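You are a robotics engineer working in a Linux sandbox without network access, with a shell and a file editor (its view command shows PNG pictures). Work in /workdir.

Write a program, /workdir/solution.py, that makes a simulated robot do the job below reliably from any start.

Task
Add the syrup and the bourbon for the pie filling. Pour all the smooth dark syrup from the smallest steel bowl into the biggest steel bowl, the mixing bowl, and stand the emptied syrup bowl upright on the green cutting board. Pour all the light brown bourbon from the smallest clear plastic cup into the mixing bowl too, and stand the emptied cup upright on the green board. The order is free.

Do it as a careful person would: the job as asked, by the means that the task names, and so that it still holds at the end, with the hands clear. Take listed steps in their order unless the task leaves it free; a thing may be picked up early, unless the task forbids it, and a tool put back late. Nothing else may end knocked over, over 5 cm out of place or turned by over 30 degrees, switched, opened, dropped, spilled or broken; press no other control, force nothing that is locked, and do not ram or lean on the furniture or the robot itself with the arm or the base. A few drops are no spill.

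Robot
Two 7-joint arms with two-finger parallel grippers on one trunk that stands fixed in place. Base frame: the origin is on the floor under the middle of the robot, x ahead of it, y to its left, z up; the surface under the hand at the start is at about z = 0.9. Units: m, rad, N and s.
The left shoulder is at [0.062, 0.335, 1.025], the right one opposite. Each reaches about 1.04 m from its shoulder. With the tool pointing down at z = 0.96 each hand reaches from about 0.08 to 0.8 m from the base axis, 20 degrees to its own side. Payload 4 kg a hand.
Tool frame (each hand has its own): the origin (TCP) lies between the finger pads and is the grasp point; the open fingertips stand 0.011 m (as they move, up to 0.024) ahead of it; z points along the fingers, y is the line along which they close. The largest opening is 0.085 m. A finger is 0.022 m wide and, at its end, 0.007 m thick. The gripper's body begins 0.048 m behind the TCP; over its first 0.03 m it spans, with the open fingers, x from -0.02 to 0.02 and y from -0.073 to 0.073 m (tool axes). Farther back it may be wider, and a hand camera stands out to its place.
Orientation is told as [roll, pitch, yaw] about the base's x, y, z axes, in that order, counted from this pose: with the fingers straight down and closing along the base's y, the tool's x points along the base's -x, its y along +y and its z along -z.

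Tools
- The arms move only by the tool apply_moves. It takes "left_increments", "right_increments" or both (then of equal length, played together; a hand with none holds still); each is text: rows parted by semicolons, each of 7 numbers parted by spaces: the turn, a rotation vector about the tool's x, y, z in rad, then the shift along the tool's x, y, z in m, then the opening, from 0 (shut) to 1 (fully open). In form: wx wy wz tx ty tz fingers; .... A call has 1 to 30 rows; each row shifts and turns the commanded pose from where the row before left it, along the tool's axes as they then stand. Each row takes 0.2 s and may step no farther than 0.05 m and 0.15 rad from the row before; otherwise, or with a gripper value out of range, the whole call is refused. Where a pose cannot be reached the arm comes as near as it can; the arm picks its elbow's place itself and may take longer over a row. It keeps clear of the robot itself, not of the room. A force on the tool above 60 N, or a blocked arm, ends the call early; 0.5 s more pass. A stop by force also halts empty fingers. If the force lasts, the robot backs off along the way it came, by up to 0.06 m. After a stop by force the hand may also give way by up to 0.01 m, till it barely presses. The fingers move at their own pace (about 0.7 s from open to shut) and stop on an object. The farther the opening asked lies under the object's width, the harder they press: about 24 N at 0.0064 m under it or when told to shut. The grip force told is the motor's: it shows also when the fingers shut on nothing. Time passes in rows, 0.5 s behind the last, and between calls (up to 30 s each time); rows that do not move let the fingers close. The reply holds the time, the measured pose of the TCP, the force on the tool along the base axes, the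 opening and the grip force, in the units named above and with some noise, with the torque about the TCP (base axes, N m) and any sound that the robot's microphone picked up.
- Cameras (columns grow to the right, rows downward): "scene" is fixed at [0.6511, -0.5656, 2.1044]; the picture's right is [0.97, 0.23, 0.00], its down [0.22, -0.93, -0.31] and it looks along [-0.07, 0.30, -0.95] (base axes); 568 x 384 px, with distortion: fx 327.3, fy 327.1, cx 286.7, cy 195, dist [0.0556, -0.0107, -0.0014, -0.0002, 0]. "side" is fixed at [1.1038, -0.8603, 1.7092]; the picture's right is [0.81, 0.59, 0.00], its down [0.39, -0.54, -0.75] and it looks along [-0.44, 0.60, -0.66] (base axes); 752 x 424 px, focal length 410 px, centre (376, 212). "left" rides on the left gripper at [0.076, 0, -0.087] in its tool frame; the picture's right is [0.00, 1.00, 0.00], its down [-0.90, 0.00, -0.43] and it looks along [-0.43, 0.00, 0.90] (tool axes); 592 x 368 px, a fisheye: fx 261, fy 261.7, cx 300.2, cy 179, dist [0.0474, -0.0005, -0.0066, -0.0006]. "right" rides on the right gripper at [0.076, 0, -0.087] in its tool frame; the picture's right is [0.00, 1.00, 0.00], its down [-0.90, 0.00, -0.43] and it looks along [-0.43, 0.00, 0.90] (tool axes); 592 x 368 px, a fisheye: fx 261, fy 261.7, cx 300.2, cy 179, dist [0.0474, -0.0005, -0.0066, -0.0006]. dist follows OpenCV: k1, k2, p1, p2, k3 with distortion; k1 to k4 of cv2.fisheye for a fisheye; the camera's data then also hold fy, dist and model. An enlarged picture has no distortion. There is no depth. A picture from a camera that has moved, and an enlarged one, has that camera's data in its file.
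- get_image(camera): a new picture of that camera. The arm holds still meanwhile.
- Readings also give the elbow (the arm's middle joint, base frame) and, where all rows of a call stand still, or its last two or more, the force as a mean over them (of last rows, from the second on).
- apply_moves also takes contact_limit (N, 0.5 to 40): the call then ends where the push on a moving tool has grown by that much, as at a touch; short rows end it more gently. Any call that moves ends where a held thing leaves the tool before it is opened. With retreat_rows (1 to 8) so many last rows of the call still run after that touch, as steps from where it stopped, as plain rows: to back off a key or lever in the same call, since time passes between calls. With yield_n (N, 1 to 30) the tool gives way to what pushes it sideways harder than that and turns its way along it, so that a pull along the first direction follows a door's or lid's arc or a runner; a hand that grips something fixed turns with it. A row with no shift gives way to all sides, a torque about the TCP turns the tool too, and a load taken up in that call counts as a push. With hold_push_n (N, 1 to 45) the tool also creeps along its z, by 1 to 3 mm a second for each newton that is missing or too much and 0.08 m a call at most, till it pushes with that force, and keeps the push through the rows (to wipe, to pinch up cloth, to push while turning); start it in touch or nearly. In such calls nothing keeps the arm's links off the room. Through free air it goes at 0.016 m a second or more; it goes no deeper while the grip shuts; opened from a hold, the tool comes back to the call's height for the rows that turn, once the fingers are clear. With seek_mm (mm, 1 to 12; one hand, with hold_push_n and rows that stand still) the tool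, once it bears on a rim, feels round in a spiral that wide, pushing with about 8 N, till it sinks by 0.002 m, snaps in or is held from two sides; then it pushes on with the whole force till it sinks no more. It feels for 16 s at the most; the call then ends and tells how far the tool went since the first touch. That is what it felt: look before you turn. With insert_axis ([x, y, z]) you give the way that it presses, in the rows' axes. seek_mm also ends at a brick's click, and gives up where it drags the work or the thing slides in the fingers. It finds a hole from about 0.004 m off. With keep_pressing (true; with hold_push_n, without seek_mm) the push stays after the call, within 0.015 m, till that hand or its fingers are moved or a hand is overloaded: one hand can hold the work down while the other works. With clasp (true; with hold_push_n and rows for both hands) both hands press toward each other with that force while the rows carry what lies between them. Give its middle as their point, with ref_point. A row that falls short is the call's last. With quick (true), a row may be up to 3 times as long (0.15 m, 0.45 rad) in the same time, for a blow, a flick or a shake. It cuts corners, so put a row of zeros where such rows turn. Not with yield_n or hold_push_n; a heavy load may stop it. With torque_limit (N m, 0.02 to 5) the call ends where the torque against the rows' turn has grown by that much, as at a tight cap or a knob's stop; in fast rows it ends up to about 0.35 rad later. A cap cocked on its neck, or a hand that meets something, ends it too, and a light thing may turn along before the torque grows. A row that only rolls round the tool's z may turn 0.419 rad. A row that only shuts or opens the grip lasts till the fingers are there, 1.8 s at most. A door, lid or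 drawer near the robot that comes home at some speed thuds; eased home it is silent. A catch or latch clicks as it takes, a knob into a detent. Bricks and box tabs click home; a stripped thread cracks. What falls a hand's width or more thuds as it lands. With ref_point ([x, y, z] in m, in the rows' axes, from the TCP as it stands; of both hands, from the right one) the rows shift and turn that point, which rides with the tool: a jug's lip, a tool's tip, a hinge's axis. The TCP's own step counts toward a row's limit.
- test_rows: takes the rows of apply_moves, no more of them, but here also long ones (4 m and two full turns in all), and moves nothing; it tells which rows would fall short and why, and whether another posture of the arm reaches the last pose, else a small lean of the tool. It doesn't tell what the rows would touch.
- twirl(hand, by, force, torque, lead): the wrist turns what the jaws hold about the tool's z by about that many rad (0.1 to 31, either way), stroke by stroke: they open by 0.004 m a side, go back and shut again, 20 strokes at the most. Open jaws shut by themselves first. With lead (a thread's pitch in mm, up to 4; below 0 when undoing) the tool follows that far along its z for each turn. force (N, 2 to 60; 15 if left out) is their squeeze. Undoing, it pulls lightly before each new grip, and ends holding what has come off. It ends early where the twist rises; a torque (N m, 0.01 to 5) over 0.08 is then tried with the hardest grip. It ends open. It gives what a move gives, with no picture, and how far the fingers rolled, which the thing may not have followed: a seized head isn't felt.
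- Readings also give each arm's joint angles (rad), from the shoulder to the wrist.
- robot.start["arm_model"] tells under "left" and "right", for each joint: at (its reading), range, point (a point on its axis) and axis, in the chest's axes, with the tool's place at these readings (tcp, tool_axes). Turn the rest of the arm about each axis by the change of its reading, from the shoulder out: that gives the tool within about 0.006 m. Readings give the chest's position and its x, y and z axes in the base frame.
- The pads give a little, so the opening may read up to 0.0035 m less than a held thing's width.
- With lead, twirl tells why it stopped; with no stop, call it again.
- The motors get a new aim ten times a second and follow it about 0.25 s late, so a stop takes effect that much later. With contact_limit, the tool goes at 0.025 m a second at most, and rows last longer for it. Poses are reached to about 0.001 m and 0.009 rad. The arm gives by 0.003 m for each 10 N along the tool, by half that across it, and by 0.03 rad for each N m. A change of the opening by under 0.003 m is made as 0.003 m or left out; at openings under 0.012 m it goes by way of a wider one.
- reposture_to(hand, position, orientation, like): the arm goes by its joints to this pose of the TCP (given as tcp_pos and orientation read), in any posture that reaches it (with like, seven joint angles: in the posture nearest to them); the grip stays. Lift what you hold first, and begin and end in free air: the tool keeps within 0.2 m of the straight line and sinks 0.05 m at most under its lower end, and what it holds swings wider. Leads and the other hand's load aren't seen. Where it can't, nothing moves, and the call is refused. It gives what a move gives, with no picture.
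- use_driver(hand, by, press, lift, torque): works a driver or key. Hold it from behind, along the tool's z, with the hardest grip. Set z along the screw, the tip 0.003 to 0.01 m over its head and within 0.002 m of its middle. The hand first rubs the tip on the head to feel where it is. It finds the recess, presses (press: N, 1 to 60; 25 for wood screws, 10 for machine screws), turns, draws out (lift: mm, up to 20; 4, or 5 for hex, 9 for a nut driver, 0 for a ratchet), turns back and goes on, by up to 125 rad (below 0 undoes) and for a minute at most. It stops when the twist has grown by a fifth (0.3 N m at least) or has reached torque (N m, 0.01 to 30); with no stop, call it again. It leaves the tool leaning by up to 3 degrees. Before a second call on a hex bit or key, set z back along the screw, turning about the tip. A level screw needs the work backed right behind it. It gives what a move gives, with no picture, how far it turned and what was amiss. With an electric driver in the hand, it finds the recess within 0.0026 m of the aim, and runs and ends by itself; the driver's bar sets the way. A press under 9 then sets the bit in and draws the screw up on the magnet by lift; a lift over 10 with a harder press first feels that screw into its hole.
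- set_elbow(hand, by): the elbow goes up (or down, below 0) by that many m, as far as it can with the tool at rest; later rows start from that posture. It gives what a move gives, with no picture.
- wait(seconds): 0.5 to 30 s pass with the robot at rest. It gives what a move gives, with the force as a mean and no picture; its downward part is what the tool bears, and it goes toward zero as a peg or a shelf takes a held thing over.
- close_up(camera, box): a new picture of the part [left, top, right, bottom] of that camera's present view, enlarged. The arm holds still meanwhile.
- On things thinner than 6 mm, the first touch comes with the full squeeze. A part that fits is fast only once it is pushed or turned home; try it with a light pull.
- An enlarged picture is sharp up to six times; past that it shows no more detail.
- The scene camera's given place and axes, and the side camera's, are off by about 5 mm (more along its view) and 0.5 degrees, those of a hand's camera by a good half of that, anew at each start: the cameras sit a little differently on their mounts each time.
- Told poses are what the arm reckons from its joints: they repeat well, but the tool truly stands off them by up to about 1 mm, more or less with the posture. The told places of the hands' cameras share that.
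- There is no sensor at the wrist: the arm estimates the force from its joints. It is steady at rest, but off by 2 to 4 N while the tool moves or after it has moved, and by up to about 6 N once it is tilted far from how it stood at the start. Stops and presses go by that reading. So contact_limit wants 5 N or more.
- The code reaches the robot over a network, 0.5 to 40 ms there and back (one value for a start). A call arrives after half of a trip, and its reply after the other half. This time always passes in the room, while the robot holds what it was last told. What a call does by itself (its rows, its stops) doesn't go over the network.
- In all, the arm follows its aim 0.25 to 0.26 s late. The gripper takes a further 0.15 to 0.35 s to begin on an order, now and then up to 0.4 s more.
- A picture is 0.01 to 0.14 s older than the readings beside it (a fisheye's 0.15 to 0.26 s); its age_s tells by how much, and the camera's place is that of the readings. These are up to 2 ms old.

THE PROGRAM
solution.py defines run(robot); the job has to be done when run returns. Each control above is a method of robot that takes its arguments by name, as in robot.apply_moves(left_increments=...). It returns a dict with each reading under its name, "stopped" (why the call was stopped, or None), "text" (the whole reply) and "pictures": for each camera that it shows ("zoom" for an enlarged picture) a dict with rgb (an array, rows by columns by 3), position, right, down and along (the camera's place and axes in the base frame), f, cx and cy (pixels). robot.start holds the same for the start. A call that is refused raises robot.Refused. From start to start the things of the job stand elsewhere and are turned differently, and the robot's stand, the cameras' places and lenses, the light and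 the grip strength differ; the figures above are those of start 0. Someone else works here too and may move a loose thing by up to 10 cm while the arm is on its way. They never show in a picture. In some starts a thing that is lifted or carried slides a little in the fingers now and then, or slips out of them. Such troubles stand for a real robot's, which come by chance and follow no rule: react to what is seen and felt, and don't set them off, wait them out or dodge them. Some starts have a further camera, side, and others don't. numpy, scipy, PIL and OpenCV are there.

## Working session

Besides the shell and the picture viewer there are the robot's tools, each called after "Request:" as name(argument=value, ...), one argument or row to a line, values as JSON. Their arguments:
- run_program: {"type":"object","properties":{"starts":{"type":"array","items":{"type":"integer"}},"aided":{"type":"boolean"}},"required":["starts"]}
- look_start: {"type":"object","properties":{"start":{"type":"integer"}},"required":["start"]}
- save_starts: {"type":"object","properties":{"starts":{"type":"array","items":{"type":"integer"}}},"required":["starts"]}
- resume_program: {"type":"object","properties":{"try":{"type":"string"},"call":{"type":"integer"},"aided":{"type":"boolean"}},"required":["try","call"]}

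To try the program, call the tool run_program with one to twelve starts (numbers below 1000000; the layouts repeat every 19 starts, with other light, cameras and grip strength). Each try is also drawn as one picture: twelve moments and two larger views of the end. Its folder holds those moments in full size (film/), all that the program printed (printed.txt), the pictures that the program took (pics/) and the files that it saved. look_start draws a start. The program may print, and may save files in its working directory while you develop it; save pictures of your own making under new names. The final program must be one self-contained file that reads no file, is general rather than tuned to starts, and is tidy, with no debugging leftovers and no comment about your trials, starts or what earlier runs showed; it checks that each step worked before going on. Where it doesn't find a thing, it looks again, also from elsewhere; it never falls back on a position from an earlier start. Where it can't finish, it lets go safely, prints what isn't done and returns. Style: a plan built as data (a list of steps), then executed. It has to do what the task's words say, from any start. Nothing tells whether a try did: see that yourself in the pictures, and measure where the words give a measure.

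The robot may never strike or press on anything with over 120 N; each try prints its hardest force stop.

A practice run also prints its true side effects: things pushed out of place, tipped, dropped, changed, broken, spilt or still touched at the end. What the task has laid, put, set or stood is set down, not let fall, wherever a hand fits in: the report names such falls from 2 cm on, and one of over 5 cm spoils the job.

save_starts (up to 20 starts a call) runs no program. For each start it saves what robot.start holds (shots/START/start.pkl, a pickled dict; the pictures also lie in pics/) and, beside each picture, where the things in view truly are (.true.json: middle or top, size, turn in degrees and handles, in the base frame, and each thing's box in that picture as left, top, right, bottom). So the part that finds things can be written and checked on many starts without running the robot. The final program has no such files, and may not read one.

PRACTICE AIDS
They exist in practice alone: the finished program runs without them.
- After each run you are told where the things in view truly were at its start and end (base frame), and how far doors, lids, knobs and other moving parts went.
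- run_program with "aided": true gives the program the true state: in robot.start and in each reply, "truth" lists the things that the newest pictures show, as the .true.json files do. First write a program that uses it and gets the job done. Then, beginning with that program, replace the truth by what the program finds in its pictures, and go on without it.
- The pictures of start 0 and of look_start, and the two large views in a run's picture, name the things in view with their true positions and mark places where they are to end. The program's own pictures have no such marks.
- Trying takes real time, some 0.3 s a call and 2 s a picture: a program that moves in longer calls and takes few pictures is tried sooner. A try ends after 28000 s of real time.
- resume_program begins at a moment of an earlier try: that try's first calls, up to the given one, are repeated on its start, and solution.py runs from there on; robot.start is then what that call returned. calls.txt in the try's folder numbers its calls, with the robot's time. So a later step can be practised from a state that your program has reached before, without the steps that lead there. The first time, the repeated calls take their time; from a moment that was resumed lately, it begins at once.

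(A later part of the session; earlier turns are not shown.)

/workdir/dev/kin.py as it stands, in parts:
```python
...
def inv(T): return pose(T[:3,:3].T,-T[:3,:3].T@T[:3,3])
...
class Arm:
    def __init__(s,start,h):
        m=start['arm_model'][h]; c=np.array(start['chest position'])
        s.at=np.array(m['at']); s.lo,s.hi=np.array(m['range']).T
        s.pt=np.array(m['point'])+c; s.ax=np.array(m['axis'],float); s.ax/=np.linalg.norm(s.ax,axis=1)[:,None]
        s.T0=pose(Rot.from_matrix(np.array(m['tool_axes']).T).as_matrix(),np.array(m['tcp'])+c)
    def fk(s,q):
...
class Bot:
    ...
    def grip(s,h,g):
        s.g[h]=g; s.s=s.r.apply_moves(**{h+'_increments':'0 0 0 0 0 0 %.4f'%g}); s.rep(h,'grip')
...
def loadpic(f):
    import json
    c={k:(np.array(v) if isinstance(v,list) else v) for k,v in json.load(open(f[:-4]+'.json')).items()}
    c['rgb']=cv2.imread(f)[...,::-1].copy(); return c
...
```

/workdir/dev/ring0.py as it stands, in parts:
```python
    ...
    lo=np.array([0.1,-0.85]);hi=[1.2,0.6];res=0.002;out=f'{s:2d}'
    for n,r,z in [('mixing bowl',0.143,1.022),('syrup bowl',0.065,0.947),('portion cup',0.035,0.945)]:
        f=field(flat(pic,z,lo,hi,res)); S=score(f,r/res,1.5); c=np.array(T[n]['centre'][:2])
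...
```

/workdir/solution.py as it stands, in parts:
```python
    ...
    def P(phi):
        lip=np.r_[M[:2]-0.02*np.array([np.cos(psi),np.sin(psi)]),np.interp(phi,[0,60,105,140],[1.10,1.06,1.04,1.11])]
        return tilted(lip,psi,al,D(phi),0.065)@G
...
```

View /workdir/dev/v.png

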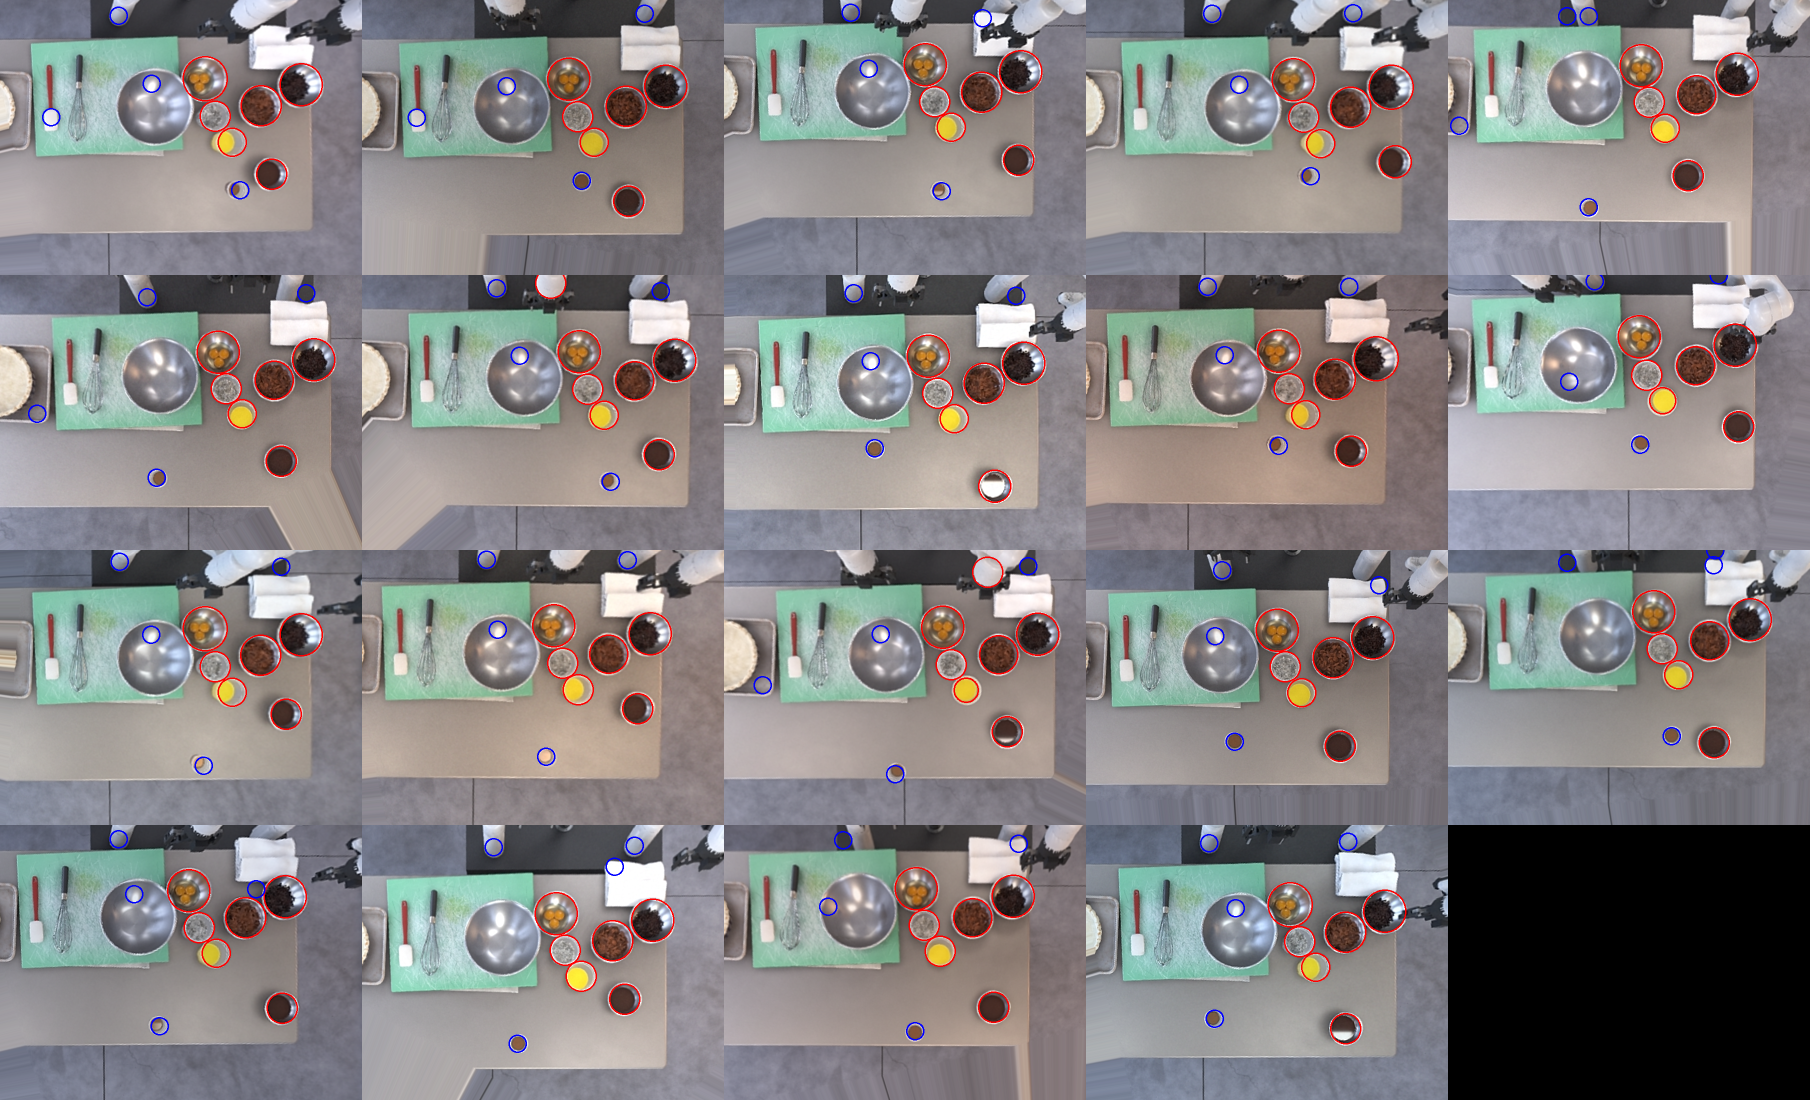

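```bash
cd /workdir/dev; cat > p1_geometry.py <<'E'
"""Pour the syrup and the bourbon into the mixing bowl and stand both vessels on the green board.

Vessels are found by their round rims: first with a fixed camera, then closely with the camera of
the hand that takes them. Grip, pouring direction and standing place are chosen by following each
choice with a model of the arm and weighing reach, joint room and clearance.

A vessel's frame has its origin in the middle of its rim and z along its axis, out of its mouth.
"""
from dataclasses import dataclass
from itertools import product

import cv2
import numpy as np
from scipy.ndimage import maximum_filter
from scipy.spatial.transform import Rotation

TABLE_Z = 0.9
BOARD_Z = TABLE_Z + 0.014
HANDS = ("left", "right")
X, Y, Z = np.eye(3)


class Trouble(Exception):
    """A step did not work."""


class Slipped(Trouble):
    """The vessel is no longer in the fingers."""


# ---------------------------------------------------------------- poses (4 x 4, stacked freely)

def pose(rotation=np.eye(3), position=np.zeros(3)):
    shape = np.broadcast_shapes(np.shape(rotation)[:-2], np.shape(position)[:-1])
    out = np.zeros(shape + (4, 4))
    out[..., :3, :3], out[..., :3, 3], out[..., 3, 3] = rotation, position, 1
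    return out


def turn(vector):
    vector = np.array(vector, float)
    return Rotation.from_rotvec(vector.reshape(-1, 3)).as_matrix().reshape(vector.shape + (3,))


def turn_about(axis, angle):
    return turn(np.multiply.outer(angle, axis))


def turn_vector(rotation):
    flat = Rotation.from_matrix(np.array(rotation).reshape(-1, 3, 3))
    return flat.as_rotvec().reshape(rotation.shape[:-1])


def shifted(poses, offset):
    return pose(position=offset) @ poses


def backed(tool, distance):
    return tool @ pose(position=-distance * Z)


def carried(poses, points):
    """Points given in the poses' own axes, in the base frame."""
    return points @ np.swapaxes(poses[..., :3, :3], -1, -2) + poses[..., None, :3, 3]


def blend(start, end, shares):
    """Poses at these shares of the straight way from start to end, along a new third-last axis."""
    start, end, shares = start[..., None, :, :], end[..., None, :, :], np.asarray(shares)[:, None]
    swing = turn_vector(np.swapaxes(start[..., :3, :3], -1, -2) @ end[..., :3, :3])
    return pose(start[..., :3, :3] @ turn(swing * shares),
                start[..., :3, 3] * (1 - shares) + end[..., :3, 3] * shares)


def eased(count):
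    return (1 - np.cos(np.linspace(0, np.pi, count + 1)[1:])) / 2


def through(*stops, steps=6):
    """Evenly spaced poses along straight legs between stops."""
    stops = np.broadcast_arrays(*stops)
    shares = np.linspace(0, 1, steps + 1)[1:]
    return np.concatenate([blend(a, b, shares) for a, b in zip(stops, stops[1:])], axis=-3)


def gap_between(a, b):
    """Distance and angle between two poses."""
    step = np.linalg.inv(a) @ b
    return np.linalg.norm(step[:3, 3]), np.linalg.norm(turn_vector(step[:3, :3]))


def lean_of(frame):
    return np.arccos(np.clip(frame[2, 2], -1, 1))


def circle(radius, z, count):
    angles = np.arange(count) * 2 * np.pi / count
    return np.c_[radius * np.cos(angles), radius * np.sin(angles), np.full(count, z)]


def tool_facing(forward, camera_side, position):
    return pose(np.c_[camera_side, np.cross(forward, camera_side), forward], position)


def tool_dipping(dip, position):
    """The tool pointing along x and down by dip, closing level, its camera on top."""
    return tool_facing([np.cos(dip), 0, -np.sin(dip)], [np.sin(dip), 0, np.cos(dip)], position)


# ---------------------------------------------------------------- the things of the job

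@dataclass(frozen=True, eq=False)
class Grip:
    tool: np.ndarray        # the tool's pose in the vessel's frame
    lips: tuple             # bearings round the rim where the stream misses the fingers
    cost: float


def rim_pinch(slant, cost):
    """One finger inside a bowl's wall and one outside, slanted along the rim for reach."""
    flare, radius, depth, fingertip = np.radians(22), 0.0615, 0.012, 0.024
    side, slant = np.sign(slant), np.radians(abs(slant))
    down_wall, along_rim = np.array([np.sin(flare), 0, -np.cos(flare)]), side * Y
    forward = np.cos(slant) * down_wall + np.sin(slant) * along_rim
    camera_side = np.cos(slant) * along_rim - np.sin(slant) * down_wall
    position = -radius * X + forward * (depth / np.cos(slant) - fingertip)
    lips = tuple(-side * np.radians([0, 15, 30, 45]))
    return Grip(tool_facing(forward, camera_side, position), lips, cost)


def side_clasp(dip, cost):
    """Both fingers outside a cup, just under its rim."""
    lips = tuple(np.radians([-45, -25, 0, 25, 45]))
    return Grip(tool_dipping(np.radians(dip), -0.011 * Z), lips, cost)


@dataclass(frozen=True, eq=False)
class Vessel:
    name: str
    liquid: str
    rim: float              # radius of the middle of the rolled rim
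    bead: float             # half the rolled rim's width
    height: float           # of the rim over the foot
    wall: tuple             # radius and depth under the rim, down to the foot
    grips: tuple = ()
    opening: float = 1.0    # of the fingers on the way in and out
    held_width: tuple = ()  # the least and the most that the fingers read on it

    @property
    def radius(self):
        return self.rim + self.bead

    @property
    def outline(self):
        return np.vstack([circle(radius, -depth, 10) for radius, depth in self.wall])


MIXING_BOWL = Vessel("mixing bowl", "", 0.143, 0.004, 0.108, ())
SYRUP_BOWL = Vessel(
    "syrup bowl", "syrup", 0.0645, 0.0035, 0.048, ((0.068, 0), (0.055, 0.025), (0.033, 0.048)),
    grips=tuple(rim_pinch(side * slant, cost) for side in (-1, 1)
                for slant, cost in ((40, 0), (28, 1), (52, 2))),
    opening=0.35, held_width=(0.002, 0.014))
BOURBON_CUP = Vessel(
    "bourbon cup", "bourbon", 0.035, 0.002, 0.045, ((0.037, 0), (0.026, 0.045)),
    grips=tuple(side_clasp(dip, cost) for dip, cost in ((45, 0), (35, 0.3), (55, 0.3), (25, 1.5),
                                                        (65, 1), (17, 4))),
    opening=1.0, held_width=(0.05, 0.078))


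E
cat > p2_vision.py <<'E'
# ---------------------------------------------------------------- pictures

SEARCH_MIDDLE, SEARCH_HALF = np.array([0.65, -0.1]), (0.55, 0.75)


def project(picture, points):
    offset = points - picture["position"]
    x, y, z = (offset @ picture[axis] for axis in ("right", "down", "along"))
    k = picture.get("dist")
    if picture.get("model") == "fisheye":
        off_axis = np.hypot(x, y) + 1e-9
        angle = np.arctan2(off_axis, z)
        gain = angle * np.polyval([*k[::-1], 1], angle ** 2) / off_axis
        x, y = x * gain, y * gain
    else:
        z = np.maximum(z, 1e-3)
        x, y = x / z, y / z
        if k is not None:
            r2 = np.minimum(x * x + y * y, 2.0)
            gain = np.polyval([k[4], k[1], k[0], 1], r2)
            x, y = (x * gain + 2 * k[2] * x * y + k[3] * (r2 + 2 * x * x),
                    y * gain + 2 * k[3] * x * y + k[2] * (r2 + 2 * y * y))
    fy = picture.get("fy", picture["f"])
    return np.stack([picture["f"] * x + picture["cx"], fy * y + picture["cy"]], axis=-1)


class Plan:
    """A picture laid out on the xy plane of a frame: rows along its x, columns along its y."""

    def __init__(self, picture, frame, half, cell):
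        self.frame, self.cell = frame, cell
        self.middle = np.ceil(np.broadcast_to(half, 2) / cell).astype(int)
        cells = np.moveaxis(np.indices(2 * self.middle + 1), 0, -1)
        self.points = self.point(cells)
        pixels = (project(picture, self.points) - 0.5).astype(np.float32)
        rgb = picture["rgb"].astype(np.float32)
        stride = np.linalg.norm(np.diff(pixels, axis=0), axis=-1)
        if np.median(stride) > 1.3:
            rgb = cv2.GaussianBlur(rgb, (0, 0), min(0.4 * float(np.median(stride)), 4))
        self.rgb = cv2.remap(rgb, pixels, None, cv2.INTER_CUBIC, borderMode=cv2.BORDER_REPLICATE)
        self.rgb = self.rgb.clip(0, 255)
        self.seen = ((pixels >= 0) & (pixels <= np.array(rgb.shape[1::-1]) - 1)).all(axis=-1)
        self._edges = None

    def point(self, cells):
        return ((cells - self.middle) * self.cell) @ self.frame[:3, :2].T + self.frame[:3, 3]

    @property
    def edges(self):
        """Each cell's edge direction as a doubled angle, nearly free of contrast and sign."""
        if self._edges is None:
            light = np.log(cv2.GaussianBlur(self.rgb, (0, 0), 0.8) + 25)
            gx, gy = cv2.Sobel(light, -1, 0, 1) / 8, cv2.Sobel(light, -1, 1, 0) / 8
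            weight = self.seen / ((gx * gx + gy * gy).mean(axis=2) + 0.02 ** 2)
            self._edges = ((gx * gx - gy * gy).mean(axis=2) * weight,
                           (2 * gx * gy).mean(axis=2) * weight)
        return self._edges

    def roundness(self, radius, band):
        """For each cell, how fully edges follow a circle round it, from 0 to 1."""
        size = int((radius + 3 * band) / self.cell) + 1
        x, y = np.mgrid[-size:size + 1, -size:size + 1] * self.cell
        ring = np.exp(-0.5 * ((np.hypot(x, y) - radius) / band) ** 2)
        ring, twice = ring / ring.sum(), 2 * np.arctan2(y, x)
        return sum(cv2.filter2D(part, -1, ring * wave(twice), borderType=cv2.BORDER_CONSTANT)
                   for part, wave in zip(self.edges, (np.cos, np.sin)))

    def rings(self, radius, least):
        """Score and middle of every circle of this radius, the best first."""
        score = self.roundness(radius, 1.5 * self.cell)
        peaks = np.argwhere((score == maximum_filter(score, 15)) & (score > least))
        return sorted(((score[i, j], self.point(np.array([i, j]))) for i, j in peaks),
                      key=lambda ring: -ring[0])


def table_plan(picture, z):
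    return Plan(picture, pose(position=[*SEARCH_MIDDLE, z]), SEARCH_HALF, 0.002)


def rim_near(picture, vessel, frame, span):
    """Score and frame of the vessel's rim, sought in the frame's plane within span of it."""
    cell = vessel.bead / 3
    plan = Plan(picture, frame, vessel.radius + 2 * vessel.bead + span, cell)
    score = plan.roundness(vessel.rim, 0.7 * vessel.bead)
    score[np.linalg.norm(plan.points - frame[:3, 3], axis=-1) > span] = 0
    i, j = np.unravel_index(score.argmax(), score.shape)
    if score[i, j] <= 0:
        return 0.0, frame
    top = np.maximum(score[i - 2:i + 3, j - 2:j + 3] - 0.85 * score[i, j], 0)
    nudge = (np.mgrid[-2:3, -2:3] * top).sum(axis=(1, 2)) / top.sum()
    return float(score[i, j]), pose(frame[:3, :3], plan.point(np.array([i, j]) + nudge))


def rim_in_space(picture, vessel, frame):
    """Like rim_near, but the rim may also be tilted or lifted out of the frame's plane."""
    sight = frame[:3, 3] - picture["position"]
    sight /= np.linalg.norm(sight)
    best = rim_near(picture, vessel, frame, 0.015)
    for angle in np.radians([8, 4, 2, 1]):
        for _ in range(5):
            trials = [best[1] @ pose(turn(way * angle * axis)) for way in (-1, 1) for axis in (X, Y)]
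            trials += [shifted(best[1], way * angle * 0.05 * sight) for way in (-1, 1)]
            found = max((rim_near(picture, vessel, trial, 0.008) for trial in trials),
                        key=lambda rim: rim[0])
            if found[0] <= best[0] + 0.002:
                break
            best = found
    return best


def round_things(picture):
    """Middle and radius of the middle-sized bowls and cups."""
    plan = table_plan(picture, TABLE_Z + 0.06)
    rings = [(score + 3 * radius, middle[:2], radius) for radius in np.arange(0.048, 0.096, 0.004)
             for score, middle in plan.rings(radius, 0.55)]
    things = []
    for _, middle, radius in sorted(rings, key=lambda ring: -ring[0]):
        if all(np.linalg.norm(middle - other) > 0.75 * (radius + size) for other, size in things):
            things.append((middle, radius))
    return things


def greenness(rgb):
    return (rgb[..., 1] - rgb[..., 0]) / (rgb[..., 1] + 20)


def disc(radius, cell):
    return cv2.getStructuringElement(cv2.MORPH_ELLIPSE, (2 * round(radius / cell) + 1,) * 2)


def board_corners(plan):
    """The corners of the rectangle round the large green patches, or None."""
    green = (greenness(cv2.GaussianBlur(plan.rgb, (0, 0), 1)) > 0.17) & plan.seen
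    green = cv2.morphologyEx(green.astype(np.uint8), cv2.MORPH_OPEN, disc(0.006, plan.cell))
    _, labels, stats, _ = cv2.connectedComponentsWithStats(green)
    areas = stats[1:, cv2.CC_STAT_AREA] * plan.cell ** 2
    if areas.sum() < 0.04:
        return None
    cells = np.argwhere(np.isin(labels, 1 + np.flatnonzero(areas > 0.1 * areas.max())))
    return plan.point(cv2.boxPoints(cv2.minAreaRect(cells.astype(np.float32))))


def inside(corners, points, margin=0.0):
    """Whether points lie over the rectangle, at least margin from its edges."""
    offset = points[..., :2] - corners[:, :2].mean(axis=0)
    sides = corners[[1, 3], :2] - corners[0, :2]
    lengths = np.linalg.norm(sides, axis=1)
    return (np.abs(offset @ sides.T) / lengths < lengths / 2 - margin).all(axis=-1)


def board_clutter(plan, corners):
    """Points of the board that something covers: those under slim things and under bulky ones."""
    board = inside(corners, plan.points, 0.008)
    light = cv2.GaussianBlur(plan.rgb[..., 1], (0, 0), 0.7)
    green = greenness(cv2.GaussianBlur(plan.rgb, (0, 0), 0.003 / plan.cell))
    around = cv2.morphologyEx(light, cv2.MORPH_CLOSE, disc(0.004, plan.cell))
    usual = np.median(light[board & (green > 0.17)])
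    covered = (light < 0.5 * usual) | (green < 0.0) | (light < 0.68 * around) | ~plan.seen
    covered = (covered & board).astype(np.uint8)
    _, labels, stats, _ = cv2.connectedComponentsWithStats(covered)
    covered &= stats[labels, cv2.CC_STAT_AREA] * plan.cell ** 2 > 4e-5
    covered = cv2.morphologyEx(covered, cv2.MORPH_CLOSE, disc(0.012, plan.cell))
    bulky = cv2.morphologyEx(covered, cv2.MORPH_OPEN, disc(0.02, plan.cell))
    return plan.points[covered > 0], plan.points[bulky > 0]


def brown_share(picture, vessel, frame):
    """The share of the vessel's mouth in which a brown liquid shows."""
    plan = Plan(picture, frame, vessel.rim, vessel.rim / 30)
    mouth = np.linalg.norm(plan.points - frame[:3, 3], axis=-1) < vessel.rim - 2 * vessel.bead
    red, green, blue = np.moveaxis(plan.rgb[mouth], -1, 0)
    return float(np.mean((red > 1.2 * green + 2) & (red > 1.2 * blue + 2)))


E
cat > p3_planning.py <<'E'
# ---------------------------------------------------------------- the arm's model

TOOL_LENGTH = 0.31          # from the wrist's bend to the TCP
EASY_REACH = 0.68           # from the shoulder to the wrist, with the elbow still well bent
TOOL_DOWN = np.diag([-1.0, 1.0, -1.0])


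class Arm:
    """Kinematics for many joint vectors at once."""

    def __init__(self, start, hand):
        model, chest = start["arm_model"][hand], np.array(start["chest position"])
        self.hand, self.at = hand, np.array(model["at"])
        self.low, self.high = np.array(model["range"]).T
        self.points = np.array(model["point"]) + chest
        self.axes = np.array(model["axis"]) / np.linalg.norm(model["axis"], axis=1)[:, None]
        self.spin = np.cross(np.eye(3), self.axes[:, None])
        self.shoulder = self.points[1]
        axes = Rotation.from_matrix(np.array(model["tool_axes"]).T).as_matrix()
        self.tool = pose(axes, np.array(model["tcp"]) + chest)

    def chain(self, joints):
        """The tool's pose, and a point on each joint's axis and that axis."""
        rotation, offset = np.broadcast_to(np.eye(3), joints.shape[:-1] + (3, 3)), 0.0
        points, axes = [], []
        for i, spin in enumerate(self.spin):
            angle = (joints[..., i] - self.at[i])[..., None, None]
            points.append(rotation @ self.points[i] + offset)
            axes.append(rotation @ self.axes[i])
            rotation = rotation @ (np.eye(3) + np.sin(angle) * spin + (1 - np.cos(angle)) * spin @ spin)
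            offset = points[-1] - rotation @ self.points[i]
        return pose(rotation, offset) @ self.tool, np.stack(points, -2), np.stack(axes, -2)

    def approach(self, joints, goal, rounds, free=np.ones(7)):
        """Joints that reach the goal with the least change, as the arm itself picks them."""
        for done in range(rounds + 1):
            tool, points, axes = self.chain(joints)
            swing = turn_vector(goal[:, :3, :3] @ np.swapaxes(tool[:, :3, :3], 1, 2))
            error = np.c_[goal[:, :3, 3] - tool[:, :3, 3], 0.3 * swing]
            if done == rounds:
                return joints, np.linalg.norm(error, axis=1)
            rates = np.concatenate([np.cross(axes, tool[:, None, :3, 3] - points), 0.3 * axes], 2)
            rates *= free[:, None]
            square = np.swapaxes(rates, 1, 2) @ rates + 5e-5 * np.eye(6)
            step = (rates @ np.linalg.solve(square, error[..., None]))[..., 0]
            step *= 0.4 / np.maximum(np.abs(step).max(axis=1, keepdims=True), 0.4)
            joints = np.clip(joints + step, self.low, self.high)

    def follow(self, joints, paths):
        """The joints along each path, and by how much they miss it."""
        joints, states = np.broadcast_to(joints, (len(paths), 7)), []
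        for goal in np.swapaxes(paths, 0, 1):
            states.append(self.approach(joints, goal, 3))
            joints = states[-1][0]
        return [np.stack(part, axis=1) for part in zip(*states)]

    def posture(self, goals):
        """For each goal, joints with the elbow up, and by how much they miss it."""
        wrist = backed(goals, TOOL_LENGTH)[:, :3, 3] - self.shoulder
        seed = np.tile([0, 0.5, 0, 1.4, 0, 0.4, -0.7], (len(goals), 1))
        seed[:, 0] = np.arctan2(wrist[:, 1], wrist[:, 0]) * self.axes[0, 2]
        joints, _ = self.approach(seed, goals, 15, free=np.array([1, 1, 0.3, 1, 0.5, 1, 1]))
        return self.approach(joints, goals, 4)

    def drawn_in(self, tools):
        """The poses, shifted level toward the shoulder as far as an easy reach needs."""
        wrist = backed(tools, TOOL_LENGTH)[..., :3, 3] - self.shoulder
        level = wrist * [1, 1, 0]
        allowed = np.sqrt(np.maximum(EASY_REACH ** 2 - wrist[..., 2:] ** 2, 0.01))
        excess = np.maximum(1 - allowed / np.linalg.norm(level, axis=-1, keepdims=True), 0)
        return shifted(tools, -level * excess)

    def links(self, joints):
        """Middles of balls along the arm from the elbow to the wrist, and along the upper arm."""
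        points = self.chain(joints)[1]
        shares = np.linspace(0, 1, 5)[:, None]
        return [points[..., a, None, :] * (1 - shares) + points[..., b, None, :] * shares
                for a, b in ((3, 5), (1, 3))]

    def heading_to(self, point):
        return np.arctan2(point[..., 1] - self.shoulder[1], point[..., 0] - self.shoulder[0])


def hand_balls(opening):
    """The hand as balls in the tool's axes: x, y, z and radius. The fingertips come first."""
    pad = 0.0425 * opening + 0.004
    knuckle = 0.034 + 0.02 * opening
    pairs = [(0, pad, 0.01, 0.011), (0, pad + 0.002, -0.012, 0.013), (0, pad + 0.008, -0.035, 0.018),
             (0, knuckle, -0.06, 0.021), (0, 0.048, -0.085, 0.021), (0.055, 0.025, -0.153, 0.027)]
    middle = [(0, 0, -0.1, 0.04), (0, 0, -0.14, 0.042), (-0.038, 0, -0.102, 0.023),
              (0.08, 0, -0.098, 0.021), (0, 0, -0.19, 0.042), (0, 0, -0.25, 0.046)]
    return np.array([(x, side * y, z, r) for x, y, z, r in pairs for side in (-1, 1)] + middle)


# ---------------------------------------------------------------- choosing a way

LINK_RADIUS = 0.055
UNFIT = 500.0               # a way that costs this much can't be taken
FULL_TILT = np.radians(112)
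CARRY_Z = BOARD_Z + MIXING_BOWL.height + 0.035      # of a carried vessel's foot
HOVER_Z = 1.17
LOOK_BACK = 0.085           # how far before the grip the hand takes its closest look


class Obstacles:
    """What stands on the table, as a few heights, each with a map of distances to things so high."""

    CORNER, CELL, SHAPE = np.array([-0.3, -1.0]), 0.004, (420, 500)

    def __init__(self):
        self.masks, self.maps = {}, {}

    def cells(self, points):
        cells = np.rint((points[..., :2] - self.CORNER) / self.CELL).astype(int)
        return tuple(np.moveaxis(np.clip(cells, 0, np.array(self.SHAPE) - 1), -1, 0))

    @classmethod
    def grid(cls):
        return np.moveaxis(np.indices(cls.SHAPE), 0, -1) * cls.CELL + cls.CORNER

    def add_points(self, points, top):
        self.masks.setdefault(top, np.ones(self.SHAPE, np.uint8))[self.cells(points)] = 0
        self.maps.pop(top, None)

    def add_disc(self, middle, radius, top):
        grid = self.grid()
        self.add_points(grid[np.linalg.norm(grid - middle[:2], axis=-1) < radius], top)

    def distance(self, points):
        """From each point to the nearest thing."""
        nearest = np.full(points.shape[:-1], 1.0)
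        cells = self.cells(points)
        for top, mask in self.masks.items():
            if top not in self.maps:
                self.maps[top] = cv2.distanceTransform(mask, cv2.DIST_L2, 5) * self.CELL
            above = np.maximum(points[..., 2] - top, 0)
            nearest = np.minimum(nearest, np.hypot(self.maps[top][cells], above))
        return nearest


def shortfall(value, wanted, unit):
    return (np.maximum(wanted - value, 0) / unit) ** 2


@dataclass
class Way:
    """One choice of how to do a step: its cost, its poses and the joints at its two ends."""
    cost: float
    stops: list
    first_joints: np.ndarray
    last_joints: np.ndarray


class Planner:
    """Weighs ways for one arm among the obstacles and the other arm."""

    def __init__(self, arm, obstacles, other_arm):
        self.arm, self.obstacles, self.other_arm = arm, obstacles, other_arm

    def weigh(self, joints, paths, vessel, held=None, floor=TABLE_Z):
        """The cost of each path from these joints, and the joints at its end."""
        arm = self.arm
        states, miss = arm.follow(joints, paths)
        balls = hand_balls(vessel.opening)
        hand = carried(paths, balls[:, :3])
        forearm = arm.links(states)[0]
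        room = (self.obstacles.distance(hand) - balls[:, 3]).min(axis=(1, 2))
        if held is not None:
            load = carried(paths @ held, vessel.outline)
            room = np.minimum(room, self.obstacles.distance(load).min(axis=(1, 2)))
        room = np.minimum(room, (hand[..., 4:, 2] - balls[4:, 3] - floor).min(axis=(1, 2)) + 0.012)
        arm_room = np.minimum(self.obstacles.distance(forearm), forearm[..., 2] - TABLE_Z - 0.05)
        arm_room = arm_room.min(axis=(1, 2)) - LINK_RADIUS
        body = np.concatenate([hand[:, :, -6:], forearm], axis=2)[..., None, :]
        apart = np.linalg.norm(body - self.other_arm, axis=-1).min(axis=(1, 2, 3))
        joint_room = np.minimum(states - arm.low, arm.high - states).min(axis=1)
        cost = (shortfall(room, 0.035, 0.01) + shortfall(arm_room, 0.06, 0.02)
                + shortfall(apart, 0.2, 0.03) + shortfall(joint_room, 0.4, 0.15).sum(axis=1)
                + 0.1 * np.abs(np.diff(states, axis=1)).sum(axis=(1, 2)))
        unfit = ((miss.max(axis=1) > 0.002) | (room < 0.003) | (arm_room < 0.01) | (apart < 0.13)
                 | (joint_room.min(axis=1) < 0.04))
        return cost + UNFIT * unfit, states[:, -1]

    def raised(self, tools, height):
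        rise = np.maximum(height, 0)[..., None] * Z
        return self.arm.drawn_in(shifted(tools, rise))

    def pick_stops(self, vessel, grasp, rim_z):
        """Hovering, looking, gripping, just lifted and at carrying height."""
        look = backed(grasp, LOOK_BACK)
        hover = self.raised(backed(look, 0.04), HOVER_Z - backed(look, 0.04)[..., 2, 3])
        high = self.raised(grasp, np.array(CARRY_Z + vessel.height - rim_z))
        return [hover, look, grasp, shifted(grasp, 0.025 * Z), high]

    def pick(self, vessel, grip, middle):
        headings = self.arm.heading_to(middle) + np.radians(np.arange(-80, 81, 8))
        yaws = headings - np.arctan2(grip.tool[1, 2], grip.tool[0, 2])
        grasps = pose(turn_about(Z, yaws), middle) @ grip.tool
        stops = self.pick_stops(vessel, grasps, middle[2])
        first, miss = self.arm.posture(stops[0])
        floor = middle[2] - vessel.height
        going, joints = self.weigh(first, through(*stops[:3], steps=4), vessel, floor=floor)
        lifting, last = self.weigh(joints, through(*stops[2:], steps=4), vessel,
                                   np.linalg.inv(grip.tool), floor)
        cost = (going + lifting) / 2 + UNFIT * (miss > 0.002) + grip.cost
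        cost += UNFIT * (np.maximum(going, lifting) >= UNFIT) + 0.5 * (headings - headings.mean()) ** 2
        best = cost.argmin()
        return Way(cost[best], [stop[best] for stop in stops], first[best], last[best])

    @staticmethod
    def pouring(vessel, held, mixing, lip, way, tilts):
        """Tool poses that tilt the vessel toward the bearing way, its lip over the mixing bowl."""
        lip, way = np.asarray(lip)[..., None], np.asarray(way)[..., None]
        tipping = turn_about(Z, way) @ turn_about(Y, tilts)
        frames = pose(tipping @ turn_about(Z, -lip), -vessel.rim * tipping[..., 0])
        tools = frames @ np.linalg.inv(held)
        balls = hand_balls(vessel.opening)[:-2]
        lowest = np.minimum((carried(tools, balls[:, :3])[..., 2] - balls[:, 3]).min(axis=-1),
                            carried(frames, vessel.outline)[..., 2].min(axis=-1))
        margin = np.interp(tilts, [0, 0.6], [0.035, 0.022])
        target = mixing - 0.015 * turn_about(Z, way)[..., 0]
        return shifted(tools, target + (margin - lowest)[..., None] * Z)

    def pour(self, vessel, grip, held, joints, tool, mixing):
        lips, ways = np.array(list(product(grip.lips, np.radians(np.arange(0, 360, 12))))).T
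        tilting = self.pouring(vessel, held, mixing, lips, ways, np.linspace(0, FULL_TILT, 13))
        reach = np.linalg.norm(backed(tilting, TOOL_LENGTH)[..., :3, 3] - self.arm.shoulder, axis=-1)
        fit = np.argsort(reach.max(axis=1))[:max(10, np.sum(reach.max(axis=1) < 0.73))]
        lips, ways, tilting = lips[fit], ways[fit], tilting[fit]
        paths = np.concatenate([through(tool, tilting[:, 0], steps=14), tilting], axis=1)
        cost, _ = self.weigh(joints, paths, vessel, held)
        best = cost.argmin()
        back = np.concatenate([paths[best], tilting[best, ::-1]])
        last = self.arm.follow(joints, back[None])[0][0, -1]
        return Way(cost[best], [tilting[best, 0], lips[best], ways[best]], joints, last)

    def stand_stops(self, vessel, held, frames):
        """At carrying height, just over the board, standing, and drawn back from the vessel."""
        down = frames @ np.linalg.inv(held)
        high = self.raised(down, np.array(CARRY_Z - BOARD_Z))
        away = backed(down, 0.07)
        return [high, shifted(down, 0.012 * Z), down, away, self.raised(away, HOVER_Z - away[..., 2, 3])]

    def stand(self, vessel, held, joints, tool, spots):
        """spots: rows of x, y and the free distance round them."""
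        forward = np.linalg.inv(held)[:3, 2]
        spot, aside = np.array(list(product(range(len(spots)), np.arange(-105, 106, 15)))).T
        x, y, free = spots[spot].T
        middles = np.c_[x, y, np.full(len(x), BOARD_Z + vessel.height)]
        yaws = self.arm.heading_to(middles) + np.radians(aside) - np.arctan2(forward[1], forward[0])
        stops = self.stand_stops(vessel, held, pose(turn_about(Z, yaws), middles))
        paths = np.concatenate([through(tool, stops[0], steps=12), through(*stops[:3], steps=3)], 1)
        going, down = self.weigh(joints, paths, vessel, held, BOARD_Z)
        leaving, last = self.weigh(down, through(*stops[2:], steps=3), vessel, floor=BOARD_Z)
        cost = (going + leaving) / 2 + UNFIT * (np.maximum(going, leaving) >= UNFIT)
        cost += shortfall(free - vessel.radius, 0.035, 0.01)
        best = cost.argmin()
        return Way(cost[best], [stop[best] for stop in stops], joints, last[best])


E
cat p1_geometry.py p2_vision.py p3_planning.py > core.py
cat > t_board.py <<'E'
from core import *
import kin,sys,glob
o=[]
for f in sys.argv[1:]:
    pic=kin.loadpic(f)
    plan=Plan(pic,pose(position=[0.47,-0.41,BOARD_Z]),(0.34,0.40),0.00125)
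    c=board_corners(plan); a,b=board_clutter(plan,c); im=plan.rgb[...,::-1].astype(np.uint8).copy()
    for P,col in((a,(0,0,255)),(b,(255,0,255))):
        ij=np.rint((P[:,:2]-plan.frame[:2,3])/plan.cell+plan.middle).astype(int); im[ij[:,0],ij[:,1]]=0.5*im[ij[:,0],ij[:,1]]+0.5*np.array(col)
    cv2.polylines(im,[np.rint((c[:,:2]-plan.frame[:2,3])/plan.cell+plan.middle).astype(np.int32)[:,::-1].copy()],True,(255,0,0),1)
    print(f,np.round(c.mean(0),3),np.round(np.linalg.norm(c[[1,3]]-c[0],axis=1),3))
    o.append(cv2.resize(im,None,fx=0.7,fy=0.7,interpolation=cv2.INTER_AREA))
n=4
while len(o)%n:o.append(0*o[0])
cv2.imwrite('v.png',np.vstack([np.hstack(o[i:i+n]) for i in range(0,len(o),n)]))
E
python3 t_board.py ../runs/002_start0/pics/004_zoom.png ../shots/{1,8,10,13,16,17,6}/pics/000_scene.png
```

```text
../runs/002_start0/pics/004_zoom.png [ 0.476 -0.418  0.914] [0.613 0.474]
../shots/1/pics/000_scene.png [ 0.476 -0.409  0.914] [0.616 0.479]
../shots/8/pics/000_scene.png [ 0.458 -0.462  0.914] [0.606 0.47 ]
../shots/10/pics/000_scene.png [ 0.473 -0.415  0.914] [0.614 0.473]
../shots/13/pics/000_scene.png [ 0.476 -0.472  0.914] [0.615 0.476]
../shots/16/pics/000_scene.png [ 0.51  -0.455  0.914] [0.615 0.48 ]
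../shots/17/pics/000_scene.png [ 0.41  -0.465  0.914] [0.61  0.477]
../shots/6/pics/000_scene.png [ 0.459 -0.369  0.914] [0.615 0.478]
```

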